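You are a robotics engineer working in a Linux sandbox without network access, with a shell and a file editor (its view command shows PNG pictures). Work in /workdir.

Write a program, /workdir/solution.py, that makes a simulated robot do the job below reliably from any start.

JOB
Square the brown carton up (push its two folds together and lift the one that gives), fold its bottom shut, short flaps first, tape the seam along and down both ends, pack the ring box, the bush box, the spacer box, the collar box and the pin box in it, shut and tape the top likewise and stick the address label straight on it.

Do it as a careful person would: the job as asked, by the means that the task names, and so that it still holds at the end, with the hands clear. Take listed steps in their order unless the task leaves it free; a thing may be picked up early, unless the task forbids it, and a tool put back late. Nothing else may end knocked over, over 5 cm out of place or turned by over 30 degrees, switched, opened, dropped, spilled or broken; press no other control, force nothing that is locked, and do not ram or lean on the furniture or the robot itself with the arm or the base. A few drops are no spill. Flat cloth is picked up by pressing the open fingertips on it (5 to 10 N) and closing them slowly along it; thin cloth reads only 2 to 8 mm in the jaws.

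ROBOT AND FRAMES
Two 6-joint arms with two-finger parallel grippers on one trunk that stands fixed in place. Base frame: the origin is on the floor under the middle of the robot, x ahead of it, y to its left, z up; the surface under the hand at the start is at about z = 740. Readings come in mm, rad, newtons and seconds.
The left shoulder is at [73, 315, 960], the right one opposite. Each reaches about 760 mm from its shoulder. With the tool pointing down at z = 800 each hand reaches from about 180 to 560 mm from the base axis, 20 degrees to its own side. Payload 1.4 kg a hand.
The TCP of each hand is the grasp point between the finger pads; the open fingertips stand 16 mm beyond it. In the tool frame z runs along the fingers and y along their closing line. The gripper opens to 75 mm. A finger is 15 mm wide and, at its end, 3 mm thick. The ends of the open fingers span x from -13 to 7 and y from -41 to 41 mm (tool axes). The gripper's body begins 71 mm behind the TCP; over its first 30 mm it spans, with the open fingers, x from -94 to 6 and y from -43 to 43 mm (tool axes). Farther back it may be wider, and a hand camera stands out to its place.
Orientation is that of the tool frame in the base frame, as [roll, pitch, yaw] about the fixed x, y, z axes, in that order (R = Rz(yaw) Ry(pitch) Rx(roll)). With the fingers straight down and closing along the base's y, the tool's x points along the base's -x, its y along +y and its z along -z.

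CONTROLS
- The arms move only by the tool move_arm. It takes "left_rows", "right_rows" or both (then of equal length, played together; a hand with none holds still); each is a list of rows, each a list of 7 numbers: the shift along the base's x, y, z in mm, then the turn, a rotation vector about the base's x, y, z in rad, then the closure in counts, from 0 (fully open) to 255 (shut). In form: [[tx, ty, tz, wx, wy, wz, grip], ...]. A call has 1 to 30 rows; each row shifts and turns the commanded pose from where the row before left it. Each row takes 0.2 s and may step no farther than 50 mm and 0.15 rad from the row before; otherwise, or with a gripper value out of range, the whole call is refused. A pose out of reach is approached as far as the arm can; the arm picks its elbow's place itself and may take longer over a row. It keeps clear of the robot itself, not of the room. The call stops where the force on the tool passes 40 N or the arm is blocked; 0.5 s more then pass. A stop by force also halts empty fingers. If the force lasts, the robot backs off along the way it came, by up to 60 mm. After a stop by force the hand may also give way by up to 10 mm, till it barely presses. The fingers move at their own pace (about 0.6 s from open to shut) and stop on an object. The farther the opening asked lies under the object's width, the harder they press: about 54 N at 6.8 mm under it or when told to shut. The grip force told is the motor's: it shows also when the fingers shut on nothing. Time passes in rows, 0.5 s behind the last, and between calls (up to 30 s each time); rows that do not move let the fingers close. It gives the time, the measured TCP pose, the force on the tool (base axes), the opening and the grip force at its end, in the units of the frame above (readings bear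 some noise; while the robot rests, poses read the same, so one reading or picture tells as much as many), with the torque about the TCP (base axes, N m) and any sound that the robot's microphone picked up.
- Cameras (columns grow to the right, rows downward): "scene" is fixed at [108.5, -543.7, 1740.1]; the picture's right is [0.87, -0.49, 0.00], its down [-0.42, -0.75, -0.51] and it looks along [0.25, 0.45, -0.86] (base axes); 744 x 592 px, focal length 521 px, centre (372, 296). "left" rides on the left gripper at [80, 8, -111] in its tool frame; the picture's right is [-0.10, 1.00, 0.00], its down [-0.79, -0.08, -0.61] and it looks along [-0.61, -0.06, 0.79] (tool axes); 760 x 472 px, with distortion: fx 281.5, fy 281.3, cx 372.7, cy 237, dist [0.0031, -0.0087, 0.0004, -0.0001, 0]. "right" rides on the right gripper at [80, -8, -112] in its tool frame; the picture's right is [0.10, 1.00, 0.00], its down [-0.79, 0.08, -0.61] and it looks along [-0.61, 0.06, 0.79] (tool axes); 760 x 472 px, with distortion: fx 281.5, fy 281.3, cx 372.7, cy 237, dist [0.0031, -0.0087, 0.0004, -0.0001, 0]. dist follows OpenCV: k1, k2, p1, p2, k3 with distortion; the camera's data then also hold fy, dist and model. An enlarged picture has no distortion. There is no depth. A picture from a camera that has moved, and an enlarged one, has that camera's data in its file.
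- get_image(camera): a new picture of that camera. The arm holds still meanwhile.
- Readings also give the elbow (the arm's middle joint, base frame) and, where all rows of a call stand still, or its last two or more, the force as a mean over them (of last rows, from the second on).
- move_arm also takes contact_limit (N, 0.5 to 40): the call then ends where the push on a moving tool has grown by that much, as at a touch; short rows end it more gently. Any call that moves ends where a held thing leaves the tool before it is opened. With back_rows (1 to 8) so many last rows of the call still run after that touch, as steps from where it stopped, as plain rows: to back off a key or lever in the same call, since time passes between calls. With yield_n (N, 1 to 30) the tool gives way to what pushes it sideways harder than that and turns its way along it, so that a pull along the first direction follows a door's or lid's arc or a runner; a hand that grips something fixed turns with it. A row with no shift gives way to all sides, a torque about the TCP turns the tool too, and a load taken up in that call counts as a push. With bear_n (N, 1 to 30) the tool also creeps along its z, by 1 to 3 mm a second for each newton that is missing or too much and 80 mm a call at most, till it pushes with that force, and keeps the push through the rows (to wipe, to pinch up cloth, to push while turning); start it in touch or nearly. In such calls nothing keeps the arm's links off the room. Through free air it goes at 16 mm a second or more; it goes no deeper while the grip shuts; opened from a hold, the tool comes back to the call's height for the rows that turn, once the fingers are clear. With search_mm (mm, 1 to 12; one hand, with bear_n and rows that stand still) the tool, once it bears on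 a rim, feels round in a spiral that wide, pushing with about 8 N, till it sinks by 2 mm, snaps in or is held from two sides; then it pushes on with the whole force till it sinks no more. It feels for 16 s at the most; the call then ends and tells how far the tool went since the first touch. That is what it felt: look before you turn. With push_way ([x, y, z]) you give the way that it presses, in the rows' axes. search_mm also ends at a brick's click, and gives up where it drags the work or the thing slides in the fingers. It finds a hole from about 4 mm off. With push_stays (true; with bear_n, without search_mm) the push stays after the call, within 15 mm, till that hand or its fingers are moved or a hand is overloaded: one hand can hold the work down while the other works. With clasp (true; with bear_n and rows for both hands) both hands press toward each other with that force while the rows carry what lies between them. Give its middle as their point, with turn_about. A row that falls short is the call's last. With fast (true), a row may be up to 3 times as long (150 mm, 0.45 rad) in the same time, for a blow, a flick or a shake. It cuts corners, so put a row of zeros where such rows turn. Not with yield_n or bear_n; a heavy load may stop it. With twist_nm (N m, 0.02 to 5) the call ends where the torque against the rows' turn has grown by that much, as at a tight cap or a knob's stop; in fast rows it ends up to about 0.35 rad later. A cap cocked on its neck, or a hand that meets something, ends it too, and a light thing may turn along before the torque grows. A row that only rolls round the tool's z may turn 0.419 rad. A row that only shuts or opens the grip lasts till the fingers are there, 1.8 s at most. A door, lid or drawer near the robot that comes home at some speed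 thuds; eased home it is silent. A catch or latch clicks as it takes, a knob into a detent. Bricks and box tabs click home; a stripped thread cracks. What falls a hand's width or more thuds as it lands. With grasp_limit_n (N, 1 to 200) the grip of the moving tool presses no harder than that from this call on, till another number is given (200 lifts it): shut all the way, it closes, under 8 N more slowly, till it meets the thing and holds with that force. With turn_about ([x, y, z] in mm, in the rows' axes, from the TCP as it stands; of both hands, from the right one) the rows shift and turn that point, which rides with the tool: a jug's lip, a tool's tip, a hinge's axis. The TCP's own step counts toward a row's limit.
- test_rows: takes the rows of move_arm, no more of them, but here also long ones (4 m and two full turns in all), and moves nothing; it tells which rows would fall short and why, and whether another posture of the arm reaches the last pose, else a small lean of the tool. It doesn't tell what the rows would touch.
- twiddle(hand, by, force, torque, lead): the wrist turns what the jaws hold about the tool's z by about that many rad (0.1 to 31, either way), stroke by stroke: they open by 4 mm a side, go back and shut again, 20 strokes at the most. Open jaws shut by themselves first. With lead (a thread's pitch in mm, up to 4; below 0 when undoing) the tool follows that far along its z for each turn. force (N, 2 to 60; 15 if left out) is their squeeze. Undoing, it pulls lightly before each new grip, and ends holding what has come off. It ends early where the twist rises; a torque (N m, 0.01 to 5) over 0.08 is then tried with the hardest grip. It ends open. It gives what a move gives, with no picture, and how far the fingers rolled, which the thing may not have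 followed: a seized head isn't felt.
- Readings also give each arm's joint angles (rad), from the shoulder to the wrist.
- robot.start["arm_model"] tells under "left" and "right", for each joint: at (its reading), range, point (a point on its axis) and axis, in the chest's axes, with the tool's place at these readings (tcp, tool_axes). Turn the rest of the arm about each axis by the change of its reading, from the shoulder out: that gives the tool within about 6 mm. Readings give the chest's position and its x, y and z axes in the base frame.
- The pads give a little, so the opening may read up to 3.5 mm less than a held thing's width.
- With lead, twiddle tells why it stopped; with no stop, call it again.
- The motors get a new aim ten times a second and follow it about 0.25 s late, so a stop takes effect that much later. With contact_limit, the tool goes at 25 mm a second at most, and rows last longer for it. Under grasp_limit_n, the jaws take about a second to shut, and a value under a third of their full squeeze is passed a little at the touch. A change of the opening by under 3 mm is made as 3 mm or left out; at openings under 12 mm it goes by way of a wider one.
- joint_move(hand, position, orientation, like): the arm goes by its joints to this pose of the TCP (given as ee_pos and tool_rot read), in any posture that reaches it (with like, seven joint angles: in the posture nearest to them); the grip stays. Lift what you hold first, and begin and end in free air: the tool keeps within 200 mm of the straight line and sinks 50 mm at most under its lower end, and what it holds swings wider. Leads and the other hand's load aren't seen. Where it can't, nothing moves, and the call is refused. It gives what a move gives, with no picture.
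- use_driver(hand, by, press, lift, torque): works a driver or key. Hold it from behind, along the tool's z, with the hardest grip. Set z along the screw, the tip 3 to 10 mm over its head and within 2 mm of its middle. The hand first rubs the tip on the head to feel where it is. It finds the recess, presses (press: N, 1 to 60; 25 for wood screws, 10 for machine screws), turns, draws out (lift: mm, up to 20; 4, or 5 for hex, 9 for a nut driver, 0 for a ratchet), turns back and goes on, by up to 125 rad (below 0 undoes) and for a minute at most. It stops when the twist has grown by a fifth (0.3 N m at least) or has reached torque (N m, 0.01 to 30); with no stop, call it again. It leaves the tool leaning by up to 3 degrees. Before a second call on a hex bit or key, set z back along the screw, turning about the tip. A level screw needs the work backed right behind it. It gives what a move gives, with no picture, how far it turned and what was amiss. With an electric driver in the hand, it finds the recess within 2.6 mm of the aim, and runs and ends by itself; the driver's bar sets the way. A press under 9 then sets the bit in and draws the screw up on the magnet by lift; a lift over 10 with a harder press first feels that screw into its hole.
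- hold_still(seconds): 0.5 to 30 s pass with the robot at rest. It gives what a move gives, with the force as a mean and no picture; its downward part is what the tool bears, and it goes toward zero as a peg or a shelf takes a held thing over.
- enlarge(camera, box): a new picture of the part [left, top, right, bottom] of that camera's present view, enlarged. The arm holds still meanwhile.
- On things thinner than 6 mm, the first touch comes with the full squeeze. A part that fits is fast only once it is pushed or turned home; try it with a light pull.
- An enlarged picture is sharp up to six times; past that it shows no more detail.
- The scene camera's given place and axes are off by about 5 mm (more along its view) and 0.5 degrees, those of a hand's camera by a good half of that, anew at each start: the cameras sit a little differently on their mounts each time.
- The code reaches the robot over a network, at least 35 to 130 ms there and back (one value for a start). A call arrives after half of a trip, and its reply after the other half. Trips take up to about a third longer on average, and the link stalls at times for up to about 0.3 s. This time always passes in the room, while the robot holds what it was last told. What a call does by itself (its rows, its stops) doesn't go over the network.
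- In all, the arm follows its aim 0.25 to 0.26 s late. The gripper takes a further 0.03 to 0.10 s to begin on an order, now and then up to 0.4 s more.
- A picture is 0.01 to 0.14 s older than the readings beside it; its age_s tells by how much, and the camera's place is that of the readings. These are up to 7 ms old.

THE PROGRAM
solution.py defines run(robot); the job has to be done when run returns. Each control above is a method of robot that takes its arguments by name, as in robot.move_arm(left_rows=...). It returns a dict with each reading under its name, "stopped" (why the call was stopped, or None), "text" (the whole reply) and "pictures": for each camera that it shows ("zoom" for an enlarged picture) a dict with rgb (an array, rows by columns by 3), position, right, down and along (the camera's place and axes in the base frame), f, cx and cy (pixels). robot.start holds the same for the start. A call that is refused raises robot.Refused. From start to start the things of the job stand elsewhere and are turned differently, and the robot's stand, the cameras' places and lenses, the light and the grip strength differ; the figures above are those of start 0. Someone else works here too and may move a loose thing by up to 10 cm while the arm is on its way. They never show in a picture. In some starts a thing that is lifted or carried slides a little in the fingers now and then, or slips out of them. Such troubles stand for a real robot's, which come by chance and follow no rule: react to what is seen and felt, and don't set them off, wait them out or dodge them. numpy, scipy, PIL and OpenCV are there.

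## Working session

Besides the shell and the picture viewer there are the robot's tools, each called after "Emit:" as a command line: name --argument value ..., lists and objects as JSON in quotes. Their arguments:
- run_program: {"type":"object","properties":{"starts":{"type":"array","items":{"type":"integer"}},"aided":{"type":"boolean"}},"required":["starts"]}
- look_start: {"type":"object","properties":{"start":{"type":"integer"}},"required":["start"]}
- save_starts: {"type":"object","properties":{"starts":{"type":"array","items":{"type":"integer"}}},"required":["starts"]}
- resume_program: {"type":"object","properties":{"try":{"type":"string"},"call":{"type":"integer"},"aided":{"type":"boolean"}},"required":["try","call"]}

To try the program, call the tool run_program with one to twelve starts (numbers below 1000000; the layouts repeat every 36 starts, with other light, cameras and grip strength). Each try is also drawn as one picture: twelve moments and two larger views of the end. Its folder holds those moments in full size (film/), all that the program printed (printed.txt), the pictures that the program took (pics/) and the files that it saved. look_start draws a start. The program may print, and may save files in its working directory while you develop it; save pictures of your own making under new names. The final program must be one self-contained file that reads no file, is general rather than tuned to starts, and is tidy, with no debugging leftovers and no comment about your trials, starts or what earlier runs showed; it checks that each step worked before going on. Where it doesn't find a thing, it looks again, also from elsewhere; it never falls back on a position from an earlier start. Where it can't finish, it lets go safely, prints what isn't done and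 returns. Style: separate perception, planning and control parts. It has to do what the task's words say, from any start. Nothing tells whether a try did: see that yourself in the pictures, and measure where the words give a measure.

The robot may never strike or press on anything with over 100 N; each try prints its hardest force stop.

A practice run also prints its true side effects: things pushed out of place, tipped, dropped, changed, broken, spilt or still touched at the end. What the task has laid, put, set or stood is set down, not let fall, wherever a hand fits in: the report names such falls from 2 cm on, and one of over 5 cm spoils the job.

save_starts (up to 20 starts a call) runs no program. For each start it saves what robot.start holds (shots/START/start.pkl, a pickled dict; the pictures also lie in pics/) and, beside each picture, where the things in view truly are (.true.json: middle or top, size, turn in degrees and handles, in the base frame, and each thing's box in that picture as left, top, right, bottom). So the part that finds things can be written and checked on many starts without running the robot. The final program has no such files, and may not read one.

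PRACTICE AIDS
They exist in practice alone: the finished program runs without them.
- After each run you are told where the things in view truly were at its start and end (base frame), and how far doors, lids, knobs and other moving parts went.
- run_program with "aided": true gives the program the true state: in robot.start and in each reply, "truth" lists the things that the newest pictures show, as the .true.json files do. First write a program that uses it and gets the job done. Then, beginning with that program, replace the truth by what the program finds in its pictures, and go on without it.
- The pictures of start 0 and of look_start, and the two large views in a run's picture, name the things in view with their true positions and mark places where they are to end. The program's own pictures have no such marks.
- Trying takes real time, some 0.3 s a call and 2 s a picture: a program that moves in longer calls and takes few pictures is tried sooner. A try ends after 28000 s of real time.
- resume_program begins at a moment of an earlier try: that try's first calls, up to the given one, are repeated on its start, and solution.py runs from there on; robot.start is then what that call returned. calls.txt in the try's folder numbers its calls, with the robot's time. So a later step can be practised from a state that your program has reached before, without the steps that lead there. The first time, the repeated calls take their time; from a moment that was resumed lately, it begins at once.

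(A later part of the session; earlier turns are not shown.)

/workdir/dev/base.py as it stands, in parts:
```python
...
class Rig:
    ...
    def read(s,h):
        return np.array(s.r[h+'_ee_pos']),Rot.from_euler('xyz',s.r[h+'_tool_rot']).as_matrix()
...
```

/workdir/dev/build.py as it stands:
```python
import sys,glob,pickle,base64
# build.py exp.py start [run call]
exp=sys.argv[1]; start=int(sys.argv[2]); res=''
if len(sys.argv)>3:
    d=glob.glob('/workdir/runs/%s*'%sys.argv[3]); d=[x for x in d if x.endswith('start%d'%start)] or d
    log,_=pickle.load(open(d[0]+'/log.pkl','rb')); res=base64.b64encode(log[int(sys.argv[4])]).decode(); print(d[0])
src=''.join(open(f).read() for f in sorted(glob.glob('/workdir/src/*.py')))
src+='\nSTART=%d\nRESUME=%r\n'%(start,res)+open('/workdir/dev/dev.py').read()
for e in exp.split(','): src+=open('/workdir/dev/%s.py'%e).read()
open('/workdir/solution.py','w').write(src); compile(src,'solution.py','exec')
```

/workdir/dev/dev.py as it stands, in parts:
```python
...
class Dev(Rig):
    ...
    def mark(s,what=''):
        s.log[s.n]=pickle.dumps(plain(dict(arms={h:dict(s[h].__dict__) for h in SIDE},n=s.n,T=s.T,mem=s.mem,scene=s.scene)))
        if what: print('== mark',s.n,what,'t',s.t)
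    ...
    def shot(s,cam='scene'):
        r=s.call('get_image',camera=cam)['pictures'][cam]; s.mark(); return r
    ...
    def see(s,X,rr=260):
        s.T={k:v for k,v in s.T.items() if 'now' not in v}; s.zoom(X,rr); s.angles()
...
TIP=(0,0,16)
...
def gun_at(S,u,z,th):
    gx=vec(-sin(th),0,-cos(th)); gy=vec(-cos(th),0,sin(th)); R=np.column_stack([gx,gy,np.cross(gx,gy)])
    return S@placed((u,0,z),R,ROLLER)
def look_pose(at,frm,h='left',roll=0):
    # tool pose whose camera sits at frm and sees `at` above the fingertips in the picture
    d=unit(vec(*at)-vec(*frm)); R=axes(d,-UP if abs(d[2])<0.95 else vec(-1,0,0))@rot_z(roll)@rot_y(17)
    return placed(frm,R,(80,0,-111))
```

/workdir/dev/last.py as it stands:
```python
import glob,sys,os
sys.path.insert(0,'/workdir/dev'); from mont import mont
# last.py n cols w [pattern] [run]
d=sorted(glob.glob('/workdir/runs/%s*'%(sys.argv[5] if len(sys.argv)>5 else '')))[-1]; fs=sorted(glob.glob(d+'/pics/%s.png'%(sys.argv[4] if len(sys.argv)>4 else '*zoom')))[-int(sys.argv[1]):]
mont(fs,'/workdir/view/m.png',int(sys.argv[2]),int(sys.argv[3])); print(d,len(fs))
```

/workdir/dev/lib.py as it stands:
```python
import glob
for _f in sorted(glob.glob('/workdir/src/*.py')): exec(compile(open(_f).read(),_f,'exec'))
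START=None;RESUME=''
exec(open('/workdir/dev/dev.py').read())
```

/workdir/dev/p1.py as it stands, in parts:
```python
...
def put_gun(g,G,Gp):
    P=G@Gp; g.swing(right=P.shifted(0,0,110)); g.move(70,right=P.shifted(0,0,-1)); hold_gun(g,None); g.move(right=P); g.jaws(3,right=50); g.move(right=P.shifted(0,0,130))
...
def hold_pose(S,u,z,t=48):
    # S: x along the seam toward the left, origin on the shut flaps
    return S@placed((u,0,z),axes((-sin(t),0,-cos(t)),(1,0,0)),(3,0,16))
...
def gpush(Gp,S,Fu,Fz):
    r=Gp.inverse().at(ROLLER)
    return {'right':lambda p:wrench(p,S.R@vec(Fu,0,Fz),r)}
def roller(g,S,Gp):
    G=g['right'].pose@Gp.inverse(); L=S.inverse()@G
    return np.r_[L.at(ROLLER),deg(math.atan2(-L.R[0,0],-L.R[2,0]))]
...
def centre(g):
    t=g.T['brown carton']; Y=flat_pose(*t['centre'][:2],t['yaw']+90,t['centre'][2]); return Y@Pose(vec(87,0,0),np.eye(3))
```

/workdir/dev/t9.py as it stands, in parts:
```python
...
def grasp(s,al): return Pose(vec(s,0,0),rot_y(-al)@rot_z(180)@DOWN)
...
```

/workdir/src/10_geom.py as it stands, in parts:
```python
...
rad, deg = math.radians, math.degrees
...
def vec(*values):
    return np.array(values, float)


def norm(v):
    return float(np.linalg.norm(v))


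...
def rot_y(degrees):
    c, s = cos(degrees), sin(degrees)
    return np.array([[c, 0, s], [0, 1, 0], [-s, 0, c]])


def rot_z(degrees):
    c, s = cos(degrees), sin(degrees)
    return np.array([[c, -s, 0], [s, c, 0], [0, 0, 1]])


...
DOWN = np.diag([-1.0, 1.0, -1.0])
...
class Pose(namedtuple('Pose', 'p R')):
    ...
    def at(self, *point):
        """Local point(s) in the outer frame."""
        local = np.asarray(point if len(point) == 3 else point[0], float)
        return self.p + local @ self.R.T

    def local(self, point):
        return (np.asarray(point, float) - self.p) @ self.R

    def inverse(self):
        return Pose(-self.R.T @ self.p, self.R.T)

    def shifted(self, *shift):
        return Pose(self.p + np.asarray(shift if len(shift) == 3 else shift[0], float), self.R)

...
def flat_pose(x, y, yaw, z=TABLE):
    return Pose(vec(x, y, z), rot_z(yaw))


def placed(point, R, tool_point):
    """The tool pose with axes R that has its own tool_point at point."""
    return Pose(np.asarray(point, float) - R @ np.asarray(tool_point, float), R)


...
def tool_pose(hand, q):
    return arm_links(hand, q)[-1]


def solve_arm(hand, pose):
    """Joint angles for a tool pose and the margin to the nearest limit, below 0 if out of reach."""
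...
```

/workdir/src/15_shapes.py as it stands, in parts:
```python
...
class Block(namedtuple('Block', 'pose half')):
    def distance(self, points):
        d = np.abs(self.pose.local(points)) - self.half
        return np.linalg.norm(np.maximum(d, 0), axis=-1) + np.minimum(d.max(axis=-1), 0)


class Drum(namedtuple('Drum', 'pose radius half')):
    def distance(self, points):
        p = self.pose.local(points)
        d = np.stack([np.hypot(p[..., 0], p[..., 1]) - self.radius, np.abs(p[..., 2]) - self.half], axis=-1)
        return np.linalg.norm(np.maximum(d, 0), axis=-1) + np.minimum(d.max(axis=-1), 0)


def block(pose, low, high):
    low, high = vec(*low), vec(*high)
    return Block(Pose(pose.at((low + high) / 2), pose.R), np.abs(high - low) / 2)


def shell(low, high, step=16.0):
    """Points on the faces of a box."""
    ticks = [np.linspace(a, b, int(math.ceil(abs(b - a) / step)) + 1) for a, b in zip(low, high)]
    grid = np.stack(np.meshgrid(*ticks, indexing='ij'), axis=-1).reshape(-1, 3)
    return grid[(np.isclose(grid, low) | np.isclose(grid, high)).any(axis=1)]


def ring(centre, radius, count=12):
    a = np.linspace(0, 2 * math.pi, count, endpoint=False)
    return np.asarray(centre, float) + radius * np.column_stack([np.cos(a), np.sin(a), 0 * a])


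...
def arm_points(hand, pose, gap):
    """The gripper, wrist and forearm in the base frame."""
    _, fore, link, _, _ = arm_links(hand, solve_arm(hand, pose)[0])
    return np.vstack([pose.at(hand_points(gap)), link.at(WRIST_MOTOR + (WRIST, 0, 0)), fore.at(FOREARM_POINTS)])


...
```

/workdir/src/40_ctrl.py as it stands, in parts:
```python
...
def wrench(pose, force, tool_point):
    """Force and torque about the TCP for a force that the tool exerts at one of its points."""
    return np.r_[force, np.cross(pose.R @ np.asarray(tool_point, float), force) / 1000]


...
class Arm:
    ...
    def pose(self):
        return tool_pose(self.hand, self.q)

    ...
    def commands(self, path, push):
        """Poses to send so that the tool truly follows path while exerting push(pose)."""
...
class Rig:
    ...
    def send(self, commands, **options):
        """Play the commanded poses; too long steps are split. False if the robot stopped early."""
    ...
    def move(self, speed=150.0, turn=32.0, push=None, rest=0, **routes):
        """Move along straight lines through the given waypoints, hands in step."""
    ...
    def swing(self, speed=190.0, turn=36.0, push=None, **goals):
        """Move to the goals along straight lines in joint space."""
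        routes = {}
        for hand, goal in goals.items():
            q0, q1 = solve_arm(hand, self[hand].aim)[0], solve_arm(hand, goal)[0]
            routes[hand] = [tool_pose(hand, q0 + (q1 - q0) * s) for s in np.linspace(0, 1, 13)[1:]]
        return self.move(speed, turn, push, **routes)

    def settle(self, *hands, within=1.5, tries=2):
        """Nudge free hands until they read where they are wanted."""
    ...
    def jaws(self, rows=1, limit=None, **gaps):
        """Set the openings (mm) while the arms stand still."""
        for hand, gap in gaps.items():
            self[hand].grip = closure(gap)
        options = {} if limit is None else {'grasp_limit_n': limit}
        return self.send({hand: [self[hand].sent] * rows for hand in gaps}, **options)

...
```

Emit:
resume_program --try "036_start6" --call 211 --aided true

```text
start 6: the program ran to its end; ended at 317 s after 16 calls; force stops 0; side effects: order gun is still touched; picture: runs/037_start6/film.png
truly, at the start (base frame, mm): brown carton middle [502.0, 14.0, 742.0], turned -88.0 degrees; ring box middle [533.0, 234.0, 760.0], turned -174.0 degrees; brown carton inside top [457.0, 13.0, 828.0], turned -88.0 degrees; bush box middle [364.0, 417.0, 757.0], turned -82.0 degrees; spacer box middle [357.0, 302.0, 755.0], turned 174.0 degrees; collar box middle [513.0, 358.0, 756.0], turned 44.0 degrees; pin box middle [321.0, -524.0, 754.0], turned 103.0 degrees; address label middle [632.0, 310.0, 815.0], turned -103.0 degrees; red tape gun middle [484.0, -373.0, 769.0], turned -3.0 degrees; brown carton right bottom flap middle [417.0, -193.0, 745.0], turned to -0.0 degrees (shut 90.0, open 0.0); brown carton back bottom flap middle [412.0, -158.0, 752.0], turned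 to 0.0 degrees (shut 90.0, open 0.0); delivery note pad middle [530.0, 470.0, 746.0], turned -93.0 degrees; twine spool middle [610.0, -570.0, 785.0], turned -90.0 degrees; brown carton back wall middle [506.0, -156.0, 752.0], turned to 178.0 degrees (shut 90.0, open 0.0); brown carton right top flap middle [597.0, -188.0, 745.0], turned to -0.0 degrees (shut 90.0, open 0.0)
truly, at the end (base frame, mm): brown carton middle [404.0, -61.0, 876.0], turned -67.0 degrees; ring box middle [533.0, 234.0, 760.0], turned -174.0 degrees; brown carton inside top [484.0, -27.0, 921.0], turned -67.0 degrees; bush box middle [364.0, 417.0, 757.0], turned -82.0 degrees; spacer box middle [357.0, 302.0, 755.0], turned 174.0 degrees; collar box middle [513.0, 358.0, 756.0], turned 44.0 degrees; pin box middle [321.0, -524.0, 754.0], turned 103.0 degrees; address label middle [632.0, 310.0, 815.0], turned -103.0 degrees; red tape gun middle [426.0, 125.0, 1026.0], turned 111.0 degrees; brown carton left bottom flap middle [452.0, 42.0, 921.0], turned to 93.0 degrees (shut 90.0, open 0.0); brown carton front bottom flap middle [444.0, -44.0, 927.0], turned to 90.3 degrees (shut 90.0, open 0.0); brown carton back bottom flap middle [526.0, -15.0, 927.0], turned to 90.2 degrees (shut 90.0, open 0.0); brown carton back wall middle [566.0, 2.0, 876.0], turned to 92.0 degrees (shut 90.0, open 0.0); brown carton right bottom flap middle [517.0, -101.0, 921.0], turned to 92.6 degrees (shut 90.0, open 0.0); brown carton front top flap middle [404.0, -61.0, 783.0], turned to -0.1 degrees (shut 90.0, open 0.0); brown carton right wall middle [533.0, -142.0, 876.0], turned to 88.0 degrees (shut 90.0, open 0.0)
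truly, parts that move: brown carton right bottom flap turns from 90 (shut) to 0 (open) degrees: -0 at the start, -0 to 93 on the way, 92.6 at the end; brown carton back bottom flap turns from 90 (shut) to 0 (open) degrees: 0 at the start, 0 to 90.3 on the way, 90.2 at the end; brown carton back wall turns from 90 (shut) to 0 (open) degrees: 178 at the start, 92 to 178 on the way, 92 at the end; brown carton right top flap turns from 90 (shut) to 0 (open) degrees: -0 at the start, -0 to -0 on the way, -0 at the end; brown carton front bottom flap turns from 90 (shut) to 0 (open) degrees: 90.4 at the start, 90.3 to 90.4 on the way, 90.3 at the end; brown carton left bottom flap turns from 90 (shut) to 0 (open) degrees: 93.3 at the start, 93 to 93.3 on the way, 93 at the end; brown carton right wall turns from 90 (shut) to 0 (open) degrees: 88 at the start, 88 to 88 on the way, 88 at the end; brown carton left wall turns from 90 (shut) to 0 (open) degrees: 88 at the start, 88 to 88 on the way, 88 at the end
212 (124, -45, 62) [130.9  -0.5 -47.4  61.2] [ 3.3 15.3 -6.3]
   #213 bb=90 fb=90 lb=93 lt=1 bw=92 lw=88 [392.0, -31.0, 876.0] [240.0, 101.0, 4.0] -68.0 90
214 (114, -55, 62) [120.   -0.7 -57.1  61.5] [ 2.6 15.5 -6.2]
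   #215 bb=90 fb=90 lb=93 lt=1 bw=92 lw=88 [396.0, -42.0, 876.0] [240.0, 101.0, 4.0] -67.0 90
216 (116, -55, 42) [120.8  -0.9 -57.8  41.2] [ 3.4 12.1 -5.9]
   #217 bb=90 fb=90 lb=93 rb=93 lt=1 bw=92 lw=88 [396.0, -43.0, 876.0] [240.0, 101.0, 4.0] -67.0 90
218 (112, -50, 25) [122.8  -1.3 -49.7  24. ] [ 3.1 11.  -5.2]
   #219 bb=90 fb=90 lb=93 rb=93 lt=1 bw=92 lw=88 [398.0, -48.0, 876.0] [240.0, 101.0, 4.0] -67.0 90
220 (105, -45, 15) [116.7  -1.9 -42.2  13.7] [ 3.7 10.4 -4.3]
   #221 bb=90 fb=90 lb=93 rb=93 lt=1 bw=92 lw=88 [403.0, -58.0, 876.0] [240.0, 101.0, 4.0] -67.0 90
222 (150, -45, 15) [150.9   0.2 -45.7  15.1] [ -4.4 -11.2  -6.6]
   #223 bb=90 fb=90 lb=93 rb=93 lt=1 bw=92 lw=88 [403.0, -58.0, 876.0] [240.0, 101.0, 4.0] -67.0 90
  !! 224 heard: snap
224 (170, -65, -10) [183.3  -8.5 -41.5 -12. ] [ 2.6  8.8 -1.8]
   #225 bb=90 fb=90 lb=93 rb=93 lt=1 bw=92 lw=88 [404.0, -61.0, 876.0] [240.0, 101.0, 4.0] -67.0 90
226 (200, -30, -10) [201.1   0.8 -30.8 -10.2] [-4.5 -9.3 -6.1]
   #227 bb=90 fb=90 lb=93 rb=93 lt=1 bw=92 lw=88 [404.0, -61.0, 876.0] [240.0, 101.0, 4.0] -67.0 90
```

```bash
cd /workdir; python3 dev/last.py 8 4 450
```

```text
/workdir/runs/037_start6 8
```

View /workdir/view/m.png

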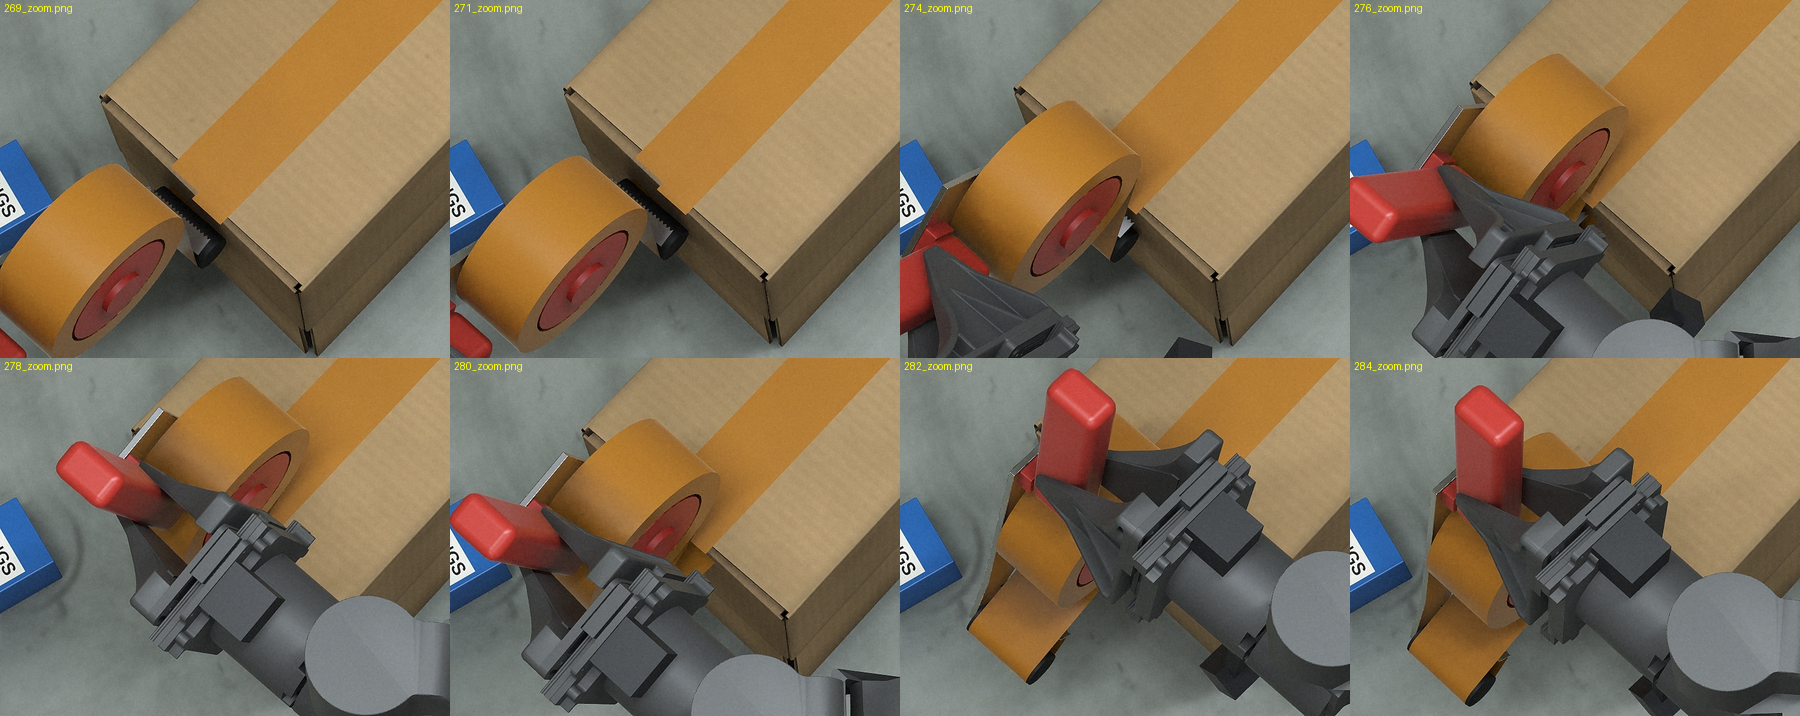

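```bash
cd /workdir; cat > dev/e34.py <<'E'
@guarded
def run(g):
    g.say=False
    S=flat_pose(475,3,112,931); Gp=grasp(45,1)
    def go(v,Fu,Fz,*pts,rest=0,see=False):
        g.move(v,push=gpush(Gp,S,Fu,Fz),rest=rest,right=[gun_at(S,*p)@Gp for p in pts]); r=roller(g,S,Gp); L=math.hypot(r[0]-120,r[2])
        print(g.n,pts[-1],r,'len %.0f ang %.0f'%(L,deg(math.atan2(-r[2],r[0]-120)+math.asin(12/L))-r[3]))
        if see or 'snap' in g.text: g.see(S.at(100,0,-20),110)
        return 'snap' in g.text
    for p in [(150,-45,35),(150,-45,25),(150,-45,18),(154,-50,18),(158,-55,18),(163,-60,18),(168,-66,18),(174,-72,17),(180,-80,17),(180,-80,12),(180,-80,6)]:
        if go(20,0,0,p): break
    g.mark('cut')
    go(60,0,0,(230,-20,10),(230,100,10)); g.see(S.at(100,0,-20),110)
E
python3 dev/build.py p1,e34 6 036 211
```

```text
/workdir/runs/036_start6
```

Emit:
resume_program --try "036_start6" --call 211 --aided true

```text
start 6: the program ran to its end; ended at 321 s after 14 calls; force stops 0; side effects: order gun is still touched; picture: runs/038_start6/film.png
truly, at the start (base frame, mm): brown carton middle [502.0, 14.0, 742.0], turned -88.0 degrees; ring box middle [533.0, 234.0, 760.0], turned -174.0 degrees; brown carton inside top [457.0, 13.0, 828.0], turned -88.0 degrees; bush box middle [364.0, 417.0, 757.0], turned -82.0 degrees; spacer box middle [357.0, 302.0, 755.0], turned 174.0 degrees; collar box middle [513.0, 358.0, 756.0], turned 44.0 degrees; pin box middle [321.0, -524.0, 754.0], turned 103.0 degrees; address label middle [632.0, 310.0, 815.0], turned -103.0 degrees; red tape gun middle [484.0, -373.0, 769.0], turned -3.0 degrees; brown carton right bottom flap middle [417.0, -193.0, 745.0], turned to -0.0 degrees (shut 90.0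, open 0.0); brown carton back bottom flap middle [412.0, -158.0, 752.0], turned to 0.0 degrees (shut 90.0, open 0.0); delivery note pad middle [530.0, 470.0, 746.0], turned -93.0 degrees; twine spool middle [610.0, -570.0, 785.0], turned -90.0 degrees; brown carton back wall middle [506.0, -156.0, 752.0], turned to 178.0 degrees (shut 90.0, open 0.0); brown carton right top flap middle [597.0, -188.0, 745.0], turned to -0.0 degrees (shut 90.0, open 0.0)
truly, at the end (base frame, mm): brown carton middle [395.0, -36.0, 876.0], turned -68.0 degrees; ring box middle [533.0, 234.0, 760.0], turned -174.0 degrees; brown carton inside top [475.0, -3.0, 921.0], turned -68.0 degrees; bush box middle [364.0, 417.0, 757.0], turned -82.0 degrees; spacer box middle [357.0, 302.0, 755.0], turned 174.0 degrees; collar box middle [513.0, 358.0, 756.0], turned 44.0 degrees; pin box middle [321.0, -524.0, 754.0], turned 103.0 degrees; address label middle [632.0, 310.0, 815.0], turned -103.0 degrees; red tape gun middle [395.0, 199.0, 1177.0], turned -64.0 degrees; brown carton left bottom flap middle [446.0, 67.0, 921.0], turned to 93.2 degrees (shut 90.0, open 0.0); brown carton left wall middle [431.0, 107.0, 876.0], turned to 88.0 degrees (shut 90.0, open 0.0); brown carton front bottom flap middle [435.0, -20.0, 927.0], turned to 90.3 degrees (shut 90.0, open 0.0); brown carton back bottom flap middle [518.0, 8.0, 927.0], turned to 90.3 degrees (shut 90.0, open 0.0); delivery note pad middle [530.0, 470.0, 746.0], turned -93.0 degrees; brown carton back wall middle [558.0, 24.0, 876.0], turned to 92.0 degrees (shut 90.0, open 0.0); brown carton right bottom flap middle [507.0, -79.0, 921.0], turned to 92.9 degrees (shut 90.0, open 0.0)
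truly, parts that move: brown carton right bottom flap turns from 90 (shut) to 0 (open) degrees: -0 at the start, -0 to 93 on the way, 92.9 at the end; brown carton back bottom flap turns from 90 (shut) to 0 (open) degrees: 0 at the start, 0 to 90.3 on the way, 90.3 at the end; brown carton back wall turns from 90 (shut) to 0 (open) degrees: 178 at the start, 92 to 178 on the way, 92 at the end; brown carton right top flap turns from 90 (shut) to 0 (open) degrees: -0 at the start, -0 to -0 on the way, -0 at the end; brown carton left wall turns from 90 (shut) to 0 (open) degrees: 88 at the start, 88 to 88 on the way, 88 at the end; brown carton left bottom flap turns from 90 (shut) to 0 (open) degrees: 93.3 at the start, 93.2 to 93.3 on the way, 93.2 at the end; brown carton left top flap turns from 90 (shut) to 0 (open) degrees: 1.2 at the start, 1.2 to 1.2 on the way, 1.2 at the end; brown carton front bottom flap turns from 90 (shut) to 0 (open) degrees: 90.3 at the start, 90.3 to 90.3 on the way, 90.3 at the end
212 (150, -45, 35) [155.9  -0.7 -46.3  34.4] len 59 ang 30
213 (150, -45, 25) [154.5  -0.6 -45.5  24.5] len 57 ang 40
214 (150, -45, 18) [154.5  -0.4 -45.3  17.6] len 57 ang 47
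215 (154, -50, 18) [157.2  -0.2 -49.6  17.9] len 62 ang 46
216 (158, -55, 18) [155.6   0.9 -56.2  18.3] len 67 ang 50
217 (163, -60, 18) [163.    1.4 -61.6  18.2] len 75 ang 46
218 (168, -66, 18) [167.9   2.1 -68.4  18.1] len 83 ang 45
219 (174, -72, 17) [177.2  -1.1 -71.9  16.2] len 92 ang 43
  !! 220 heard: snap
220 (180, -80, 17) [180.5   0.6 -80.3  17. ] len 101 ang 43
   #221 bb=90 fb=90 lb=93 rb=93 lt=1 bw=92 lw=88 [392.0, -31.0, 876.0] [240.0, 101.0, 4.0] -68.0 90
222 (180, -80, 12) [188.1  -1.5 -78.1  11.3] len 104 ang 44
223 (180, -80, 6) [194.   -3.9 -68.7   4.3] len 101 ang 45
== mark 223 cut t 316.9
224 (230, 100, 10) [230.6  -0.3 103.1   9.7] len 151 ang -48
   #225 bb=90 fb=90 lb=93 rb=93 bw=92 lw=88 [395.0, -36.0, 876.0] [240.0, 101.0, 4.0] -68.0 90
```

```bash
cd /workdir; python3 dev/last.py 2 2 600
```

```text
/workdir/runs/038_start6 2
```

View /workdir/view/m.png

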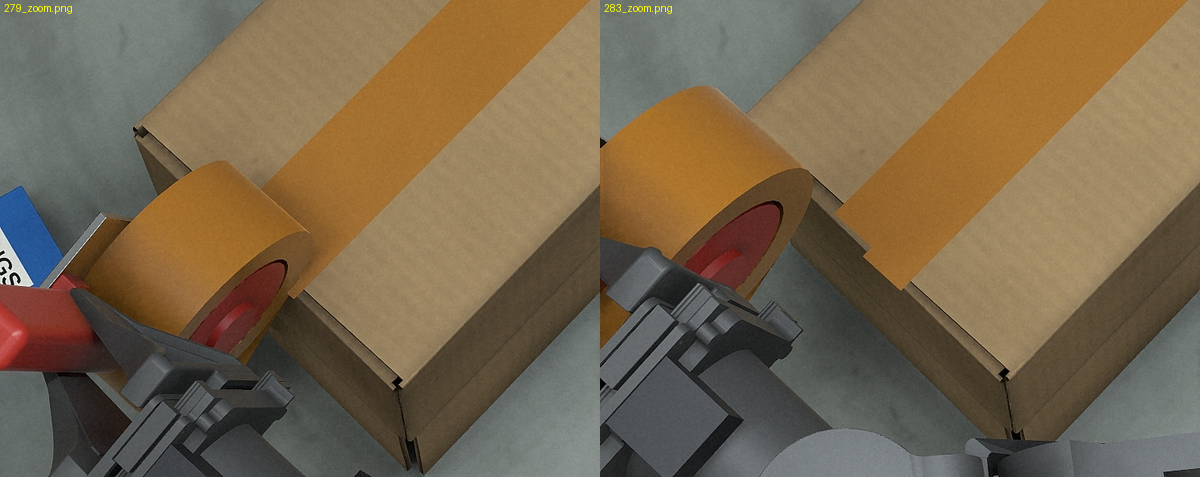

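```bash
cd /workdir; cat > dev/e35.py <<'E'
@guarded
def run(g):
    g.say=False
    S=flat_pose(475,-3,112,931); Gp=grasp(45,1)
    g.move(right=gun_at(S,-100,100,0)@Gp)
    put_gun(g,flat_pose(340,-290,-70,769),Gp); g.mark('gun down')
    L=look_pose(S.at(124,0,-30),S.at(290,0,50)); R=look_pose(S.at(-124,0,-30),S.at(-240,110,60))
    print(solve_arm('left',L),solve_arm('right',R))
    g.swing(left=L,right=R); g.shot('left'); g.shot('right'); g.mark('looked')
E
python3 dev/build.py p1,e35 6 038 225
```

```text
/workdir/runs/038_start6
```

Emit:
resume_program --try "038_start6" --call 225 --aided true

```text
start 6: the program ran to its end; ended at 340 s after 9 calls; force stops 0; side effects: none; picture: runs/039_start6/film.png
truly, at the start (base frame, mm): brown carton middle [502.0, 14.0, 742.0], turned -88.0 degrees; ring box middle [533.0, 234.0, 760.0], turned -174.0 degrees; brown carton inside top [457.0, 13.0, 828.0], turned -88.0 degrees; bush box middle [364.0, 417.0, 757.0], turned -82.0 degrees; spacer box middle [357.0, 302.0, 755.0], turned 174.0 degrees; collar box middle [513.0, 358.0, 756.0], turned 44.0 degrees; pin box middle [321.0, -524.0, 754.0], turned 103.0 degrees; address label middle [632.0, 310.0, 815.0], turned -103.0 degrees; red tape gun middle [484.0, -373.0, 769.0], turned -3.0 degrees; brown carton right bottom flap middle [417.0, -193.0, 745.0], turned to -0.0 degrees (shut 90.0, open 0.0); brown carton back bottom flap middle [412.0, -158.0, 752.0], turned to 0.0 degrees (shut 90.0, open 0.0); delivery note pad middle [530.0, 470.0, 746.0], turned -93.0 degrees; twine spool middle [610.0, -570.0, 785.0], turned -90.0 degrees; brown carton back wall middle [506.0, -156.0, 752.0], turned to 178.0 degrees (shut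 90.0, open 0.0); brown carton right top flap middle [597.0, -188.0, 745.0], turned to -0.0 degrees (shut 90.0, open 0.0)
truly, at the end (base frame, mm): brown carton middle [395.0, -36.0, 876.0], turned -68.0 degrees; ring box middle [533.0, 234.0, 760.0], turned -174.0 degrees; brown carton inside top [475.0, -3.0, 921.0], turned -68.0 degrees; bush box middle [364.0, 417.0, 757.0], turned -82.0 degrees; collar box middle [513.0, 358.0, 756.0], turned 44.0 degrees; pin box middle [321.0, -524.0, 754.0], turned 103.0 degrees; address label middle [632.0, 310.0, 815.0], turned -103.0 degrees; brown carton right bottom flap middle [507.0, -79.0, 921.0], turned to 92.9 degrees (shut 90.0, open 0.0); brown carton left bottom flap middle [446.0, 67.0, 921.0], turned to 93.2 degrees (shut 90.0, open 0.0); brown carton right wall middle [522.0, -119.0, 876.0], turned to 88.0 degrees (shut 90.0, open 0.0); brown carton left wall middle [431.0, 107.0, 876.0], turned to 88.0 degrees (shut 90.0, open 0.0); brown carton front bottom flap middle [435.0, -20.0, 927.0], turned to 90.3 degrees (shut 90.0, open 0.0); brown carton back bottom flap middle [518.0, 8.0, 927.0], turned to 90.3 degrees (shut 90.0, open 0.0); brown carton right top flap middle [522.0, -119.0, 787.0], turned to -0.0 degrees (shut 90.0, open 0.0); brown carton left top flap middle [431.0, 106.0, 787.0], turned to 1.2 degrees (shut 90.0, open 0.0); brown carton back wall middle [558.0, 24.0, 876.0], turned to 92.0 degrees (shut 90.0, open 0.0)
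truly, parts that move: brown carton right bottom flap turns from 90 (shut) to 0 (open) degrees: -0 at the start, -0 to 93 on the way, 92.9 at the end; brown carton back bottom flap turns from 90 (shut) to 0 (open) degrees: 0 at the start, 0 to 90.3 on the way, 90.3 at the end; brown carton back wall turns from 90 (shut) to 0 (open) degrees: 178 at the start, 92 to 178 on the way, 92 at the end; brown carton right top flap turns from 90 (shut) to 0 (open) degrees: -0 at the start, -0 to -0 on the way, -0 at the end; brown carton left wall turns from 90 (shut) to 0 (open) degrees: 88 at the start, 88 to 88 on the way, 88 at the end; brown carton left bottom flap turns from 90 (shut) to 0 (open) degrees: 93.3 at the start, 93.2 to 93.3 on the way, 93.2 at the end; brown carton left top flap turns from 90 (shut) to 0 (open) degrees: 1.2 at the start, 1.2 to 1.2 on the way, 1.2 at the end; brown carton front bottom flap turns from 90 (shut) to 0 (open) degrees: 90.3 at the start, 90.3 to 90.3 on the way, 90.3 at the end
== mark 231 gun down t 335.9
(array([ 13. ,   5.4, 109.8,  32.9,  53. , -44.1]), np.float64(50.999954500028096)) (array([ 10.9,  28. ,  78.2,  46.8,  54.4, -48.8]), np.float64(41.22408384187065))
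== mark 234 looked t 339.9
```

```bash
cd /workdir; python3 dev/last.py 2 2 760 '*t'
```

```text
/workdir/runs/039_start6 2
```

View /workdir/view/m.png

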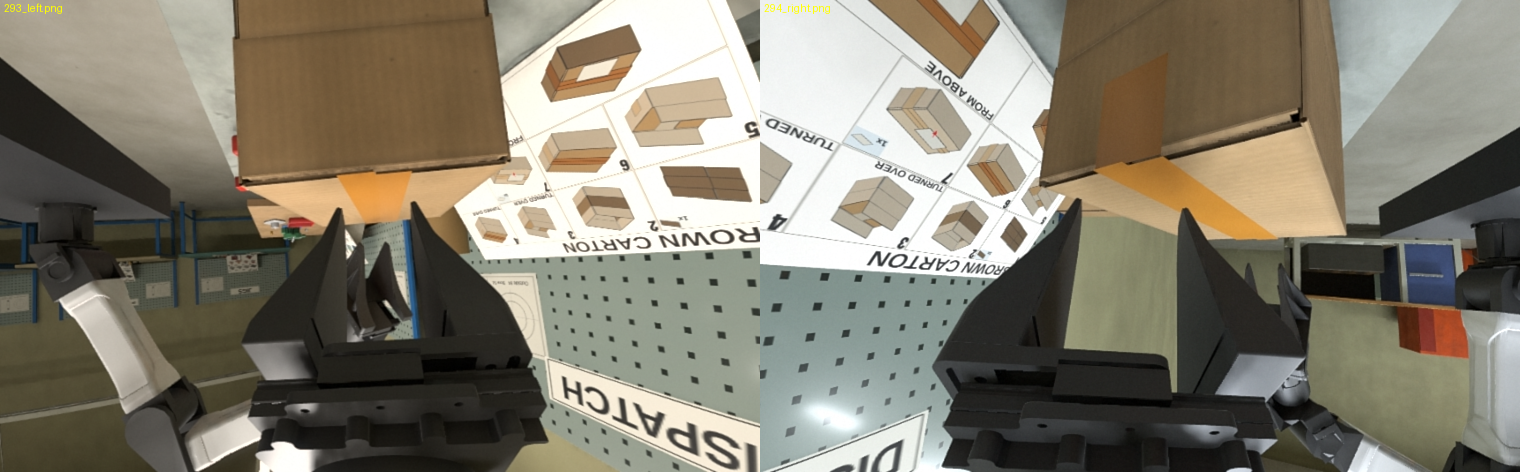

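```bash
cd /workdir; cat > dev/e34.py <<'E'
@guarded
def run(g):
    g.say=False
    S=flat_pose(475,3,112,931); Gp=grasp(45,1)
    def go(v,Fu,Fz,*pts,rest=0,see=False):
        g.move(v,push=gpush(Gp,S,Fu,Fz),rest=rest,right=[gun_at(S,*p)@Gp for p in pts]); r=roller(g,S,Gp)
        print(g.n,pts[-1],r)
        if see or 'snap' in g.text: g.see(S.at(100,0,-20),110)
        return 'rip' in g.text
    w=131
    for v in (20,35,48):
        go(40,0,0,(w+v-14,-45,60))
        a=g['right']; P=gun_at(S,w-14,-45,60)@Gp
        g.send({'right':a.commands([P,P],None)}); print('tap',v*5,roller(g,S,Gp)); hit='rip' in g.text
        g.see(S.at(100,0,-20),110); w=S.local(centre(g).p)[0]+135
        if hit: break
E
python3 dev/build.py p1,e34 6 036 211
cat > dev/t14.py <<'E'
exec(open('/workdir/dev/lib.py').read()); exec(open('/workdir/dev/p1.py').read())
from scipy.spatial import cKDTree
GUNP=np.vstack([shell((-60,-10,-18),(65,10,18)),shell((180,-45,-29),(247,0,29)),shell((65,-30,-29),(180,0,-25))]+[ring((131,26,z),r,20) for z in(-25,0,25) for r in (54,30)])
rng=np.random.default_rng(0)
for top in (931,849):
  for x,y,yaw in ((450,0,110),(450,-80,100),(450,-80,115),(420,-120,95),(480,-120,100),(480,0,125),(420,60,125)):
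    S=flat_pose(x,y,yaw,top); Gp=grasp(45,1); G=gun_at(S,136,-45,50); PR=G@Gp
    tree=cKDTree(np.vstack([G.at(GUNP),arm_points('right',PR,20)])); box=block(S,(-124,-89,-190),(124,89,0))
    def score(v):
        u,w,az,t,roll=v
        P=placed(S.at(np.clip(u,-110,110),np.clip(w,-78,78),0),rot_z(az)@rot_y(-t)@DOWN@rot_z(roll),TIP); q,m=solve_arm('left',P)
        if m<3: return -100+m
        A=arm_points('left',P,0); d=tree.query(A)[0].min()
        far=np.linalg.norm(A-P.at(TIP),axis=1)>40
        return min(d,box.distance(A[far]).min()*4)
    C=[rng.uniform([-110,-78,-150,0,-180],[110,78,60,80,180]) for _ in range(500)]; s=[score(c) for c in C]; b=C[int(np.argmax(s))]; sb=max(s)
    for i in range(500):
        c=b+rng.normal(size=5)*[15,15,8,6,15]*rng.random(); sc=score(c)
        if sc>sb: b,sb=c,sc
    print(top,x,y,yaw,'right margin %.0f'%solve_arm('right',PR)[1],'clear %.0f'%sb,b)
E
timeout 500 python3 dev/t14.py
```

```text
/workdir/runs/036_start6
931 450 0 110 right margin 32 clear 85 [-39.2 -33.1 -92.2  24.   52.3]
931 450 -80 100 right margin 28 clear 35 [ 44.3  75.1 -45.   22.7 -30.2]
931 450 -80 115 right margin 38 clear 50 [-38.7 -18.1 -69.7  23.7  84.9]
931 420 -120 95 right margin 23 clear 39 [ -6.2 -26.2 -56.9  24.5 -84.8]
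931 480 -120 100 right margin 33 clear 19 [-50.1 -47.9 -54.3  40.6  87.4]
931 480 0 125 right margin 46 clear 66 [ -10.1  -67.3  -43.7   19.7 -101.2]
931 420 60 125 right margin 39 clear 122 [-51.7  39.  -22.8  11.8 -23.9]
849 450 0 110 right margin 32 clear 118 [-75.  -43.2 -99.2  33.2  37.3]
849 450 -80 100 right margin 28 clear 76 [ -29.6 -103.3  -87.7   34.1   45.4]
849 450 -80 115 right margin 27 clear 89 [ -37.  -101.1  -16.4   31.4  -48. ]
849 420 -120 95 right margin 23 clear 66 [-32.4 -41.2 -71.9  29.3 -88.8]
849 480 -120 100 right margin 33 clear 42 [ -1.9 -11.8 -75.5  28.5  75.9]
849 480 0 125 right margin 31 clear 110 [-68.3 -32.7 -79.6  30.3  42.1]
849 420 60 125 right margin 39 clear 151 [ -77.3 -100.9   24.6   26.3   -1.9]
```

Emit:
resume_program --try "036_start6" --call 211 --aided true

```text
start 6: the program ran to its end; ended at 304 s after 9 calls; force stops 0; side effects: order gun is still touched; picture: runs/040_start6/film.png
truly, at the start (base frame, mm): brown carton middle [502.0, 14.0, 742.0], turned -88.0 degrees; ring box middle [533.0, 234.0, 760.0], turned -174.0 degrees; brown carton inside top [457.0, 13.0, 828.0], turned -88.0 degrees; bush box middle [364.0, 417.0, 757.0], turned -82.0 degrees; spacer box middle [357.0, 302.0, 755.0], turned 174.0 degrees; collar box middle [513.0, 358.0, 756.0], turned 44.0 degrees; pin box middle [321.0, -524.0, 754.0], turned 103.0 degrees; address label middle [632.0, 310.0, 815.0], turned -103.0 degrees; red tape gun middle [484.0, -373.0, 769.0], turned -3.0 degrees; brown carton right bottom flap middle [417.0, -193.0, 745.0], turned to -0.0 degrees (shut 90.0, open 0.0); brown carton back bottom flap middle [412.0, -158.0, 752.0], turned to 0.0 degrees (shut 90.0, open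 0.0); delivery note pad middle [530.0, 470.0, 746.0], turned -93.0 degrees; twine spool middle [610.0, -570.0, 785.0], turned -90.0 degrees; brown carton back wall middle [506.0, -156.0, 752.0], turned to 178.0 degrees (shut 90.0, open 0.0); brown carton right top flap middle [597.0, -188.0, 745.0], turned to -0.0 degrees (shut 90.0, open 0.0)
truly, at the end (base frame, mm): brown carton middle [403.0, -58.0, 876.0], turned -67.0 degrees; ring box middle [533.0, 234.0, 760.0], turned -174.0 degrees; brown carton inside top [482.0, -24.0, 921.0], turned -67.0 degrees; bush box middle [364.0, 417.0, 757.0], turned -82.0 degrees; spacer box middle [357.0, 302.0, 755.0], turned 174.0 degrees; collar box middle [513.0, 358.0, 756.0], turned 44.0 degrees; pin box middle [321.0, -524.0, 754.0], turned 103.0 degrees; address label middle [632.0, 310.0, 815.0], turned -103.0 degrees; red tape gun middle [400.0, 192.0, 1003.0], turned -67.0 degrees; brown carton left wall middle [436.0, 85.0, 876.0], turned to 88.0 degrees (shut 90.0, open 0.0); brown carton left bottom flap middle [451.0, 45.0, 921.0], turned to 93.2 degrees (shut 90.0, open 0.0); brown carton left top flap middle [436.0, 84.0, 787.0], turned to 1.2 degrees (shut 90.0, open 0.0); brown carton front bottom flap middle [442.0, -41.0, 927.0], turned to 90.3 degrees (shut 90.0, open 0.0); brown carton back bottom flap middle [525.0, -12.0, 927.0], turned to 90.3 degrees (shut 90.0, open 0.0); brown carton back wall middle [564.0, 5.0, 876.0], turned to 92.0 degrees (shut 90.0, open 0.0); label feeder middle [657.0, 305.0, 777.0], turned -103.0 degrees
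truly, parts that move: brown carton right bottom flap turns from 90 (shut) to 0 (open) degrees: -0 at the start, -0 to -0 on the way, -0 at the end; brown carton back bottom flap turns from 90 (shut) to 0 (open) degrees: 0 at the start, 0 to 90.3 on the way, 90.3 at the end; brown carton back wall turns from 90 (shut) to 0 (open) degrees: 178 at the start, 92 to 178 on the way, 92 at the end; brown carton right top flap turns from 90 (shut) to 0 (open) degrees: -0 at the start, -0 to -0 on the way, -0 at the end; brown carton left wall turns from 90 (shut) to 0 (open) degrees: 88 at the start, 88 to 88 on the way, 88 at the end; brown carton left bottom flap turns from 90 (shut) to 0 (open) degrees: 93.3 at the start, 93.2 to 93.3 on the way, 93.2 at the end; brown carton left top flap turns from 90 (shut) to 0 (open) degrees: 1.2 at the start, 1.2 to 1.2 on the way, 1.2 at the end; brown carton front bottom flap turns from 90 (shut) to 0 (open) degrees: 90.3 at the start, 90.3 to 90.3 on the way, 90.3 at the end
212 (137, -45, 60) [141.9  -1.2 -47.3  59.1]
tap 100 [120.9  -2.  -49.9  59.3]
   #214 bb=90 fb=90 lb=93 lt=1 bw=92 lw=88 [396.0, -40.0, 876.0] [240.0, 101.0, 4.0] -68.0 90
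215 (np.float64(145.7250151334852), -45, 60) [145.5   1.  -44.9  59.6]
tap 175 [113.3  -3.2 -40.7  59.4]
   #217 bb=90 fb=90 lb=93 lt=1 bw=92 lw=88 [399.0, -50.0, 876.0] [240.0, 101.0, 4.0] -67.0 90
218 (np.float64(149.84771616761324), -45, 60) [150.    0.5 -46.2  59.6]
tap 240 [106.1  -2.8 -38.3  58.7]
   #220 bb=90 fb=90 lb=93 lt=1 bw=92 lw=88 [403.0, -58.0, 876.0] [240.0, 101.0, 4.0] -67.0 90
```

```bash
cd /workdir; cat >> dev/p1.py <<'E'
from scipy.spatial import cKDTree
GUNP=np.vstack([shell((-60,-10,-18),(65,10,18)),shell((180,-45,-29),(247,0,29)),shell((65,-30,-29),(180,0,-25))]+[ring((131,26,z),r,20) for z in(-25,0,25) for r in (54,30)])
def apart(PL,PR,Gp,gap=40):
    return cKDTree(np.vstack([(PR@Gp.inverse()).at(GUNP),arm_points('right',PR,20)])).query(arm_points('left',PL,gap))[0].min()
E
cat > dev/t15.py <<'E'
exec(open('/workdir/dev/lib.py').read()); exec(open('/workdir/dev/p1.py').read())
Gp=grasp(45,1)
for top in (931,849):
  for x,y,yaw in ((472,1,112),(440,0,112),(440,20,118),(420,20,115)):
    S=flat_pose(x,y,yaw,top); out=[]
    for u in(-60,-30):
      for t in (25,35):
        P=hold_pose(S,u,0,t); out.append((u,t,int(solve_arm('left',P)[1]),int(solve_arm('left',P.shifted(0,0,40))[1]),[int(apart(P,gun_at(S,140,-45,th)@Gp,Gp)) for th in (55,25)]))
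    print(top,x,y,yaw,out)
S=flat_pose(472,1,112,931); P=hold_pose(S,-45,40,35); q1=solve_arm('left',P)[0]; print(q1); PR=gun_at(S,150,-45,60)@Gp
for via in ((-30,25,65,50,70,-50),(-10,25,60,50,60,-60),(0,20,60,45,60,-60)):
    q0=vec(-60,20,85,75,90,-50); v=vec(*via); v0=v.copy(); v0[0]=-60
    print(via,[int(apart(tool_pose('left',a+(b-a)*s),PR,Gp)) for a,b in((q0,v0),(v0,v),(v,q1)) for s in np.linspace(0,1,6)], tool_pose('left',v).p)
E
python3 dev/t15.py
```

```text
931 472 1 112 [(-60, 25, -11, -23, [53, 3]), (-60, 35, 15, 2, [34, 3]), (-30, 25, 3, -8, [25, 2]), (-30, 35, 29, 16, [6, 4])]
931 440 0 112 [(-60, 25, 3, -8, [53, 3]), (-60, 35, 30, 17, [34, 3]), (-30, 25, 19, 6, [25, 3]), (-30, 35, 44, 31, [6, 4])]
931 440 20 118 [(-60, 25, 11, -1, [53, 4]), (-60, 35, 38, 25, [34, 3]), (-30, 25, 27, 13, [25, 3]), (-30, 35, 48, 39, [6, 3])]
931 420 20 115 [(-60, 25, 20, 7, [53, 4]), (-60, 35, 46, 34, [34, 3]), (-30, 25, 32, 22, [25, 3]), (-30, 35, 49, 40, [6, 4])]
849 472 1 112 [(-60, 25, 8, 0, [53, 4]), (-60, 35, 34, 26, [34, 3]), (-30, 25, 24, 15, [25, 3]), (-30, 35, 50, 41, [6, 4])]
849 440 0 112 [(-60, 25, 24, 15, [53, 4]), (-60, 35, 50, 42, [34, 3]), (-30, 25, 40, 31, [25, 3]), (-30, 35, 61, 53, [6, 4])]
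849 440 20 118 [(-60, 25, 31, 22, [53, 4]), (-60, 35, 59, 50, [34, 3]), (-30, 25, 47, 39, [25, 3]), (-30, 35, 64, 56, [6, 4])]
849 420 20 115 [(-60, 25, 42, 32, [53, 4]), (-60, 35, 63, 55, [34, 3]), (-30, 25, 49, 41, [25, 3]), (-30, 35, 66, 58, [6, 4])]
[ 34.7  46.5  41.3  61.9  71.6 -28.3]
(-30, 25, 65, 50, 70, -50) [169, 172, 176, 179, 182, 185, 185, 175, 166, 155, 144, 133, 133, 110, 98, 78, 23, 51] [ 514.6  533.3 1055.9]
(-10, 25, 60, 50, 60, -60) [169, 173, 177, 180, 183, 186, 186, 170, 154, 135, 118, 107, 107, 100, 98, 59, 21, 51] [ 583.3  341.3 1097.2]
(0, 20, 60, 45, 60, -60) [169, 171, 173, 175, 176, 178, 178, 161, 144, 129, 119, 117, 117, 107, 92, 51, 31, 51] [ 582.7  249.8 1155.7]
```

```bash
cd /workdir; cat > dev/e36.py <<'E'
@guarded
def run(g):
    g.say=False
    S=flat_pose(472,1,112,931); Gp=grasp(45,1)
    def back(z): return placed(S.at(-45,-25,z),rot_z(-90)@rot_y(-29)@DOWN@rot_z(55),TIP)
    g.jaws(left=20)
    for q in ((-60,20,60,45,60,-60),(0,20,60,45,60,-60),(28,20,55,60,55,-20)):
        P=tool_pose('left',vec(*q)); print(P.p,apart(P,g['right'].pose,Gp)); g.swing(left=P)
    print(solve_arm('left',back(30)),apart(back(30),g['right'].pose,Gp))
    g.swing(left=back(30)); g.settle('left')
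    def go(v,F,*pts,rest=1):
        g.move(v,push={**gpush(Gp,S,-F,0),'left':lambda p:wrench(p,S.R@vec(F*.5,0,-12),TIP)},rest=rest,left=back(-2),right=[gun_at(S,*p)@Gp for p in pts]); r=roller(g,S,Gp)
        print(g.n,F,pts[-1],r,S.local(g['left'].pose.at(TIP)))
        return 'rip' in g.text or 'snap' in g.text
    go(30,0,(150,-45,60)); g.see(S.p,200); g.mark('backed')
    for F in (0,1,2,3,4,5,6):
        if go(30,F,(135,-45,60)): break
    g.see(S.p,200); g.mark('stuck')
    for th in (50,42,36,30):
        if go(30,F,(135+max(0,41-th)*.45,-45,th)) and 'snap' in g.text: break
    g.see(S.p,200); g.mark('cut')
E
python3 dev/build.py p1,e36 6 036 211
```

```text
/workdir/runs/036_start6
```

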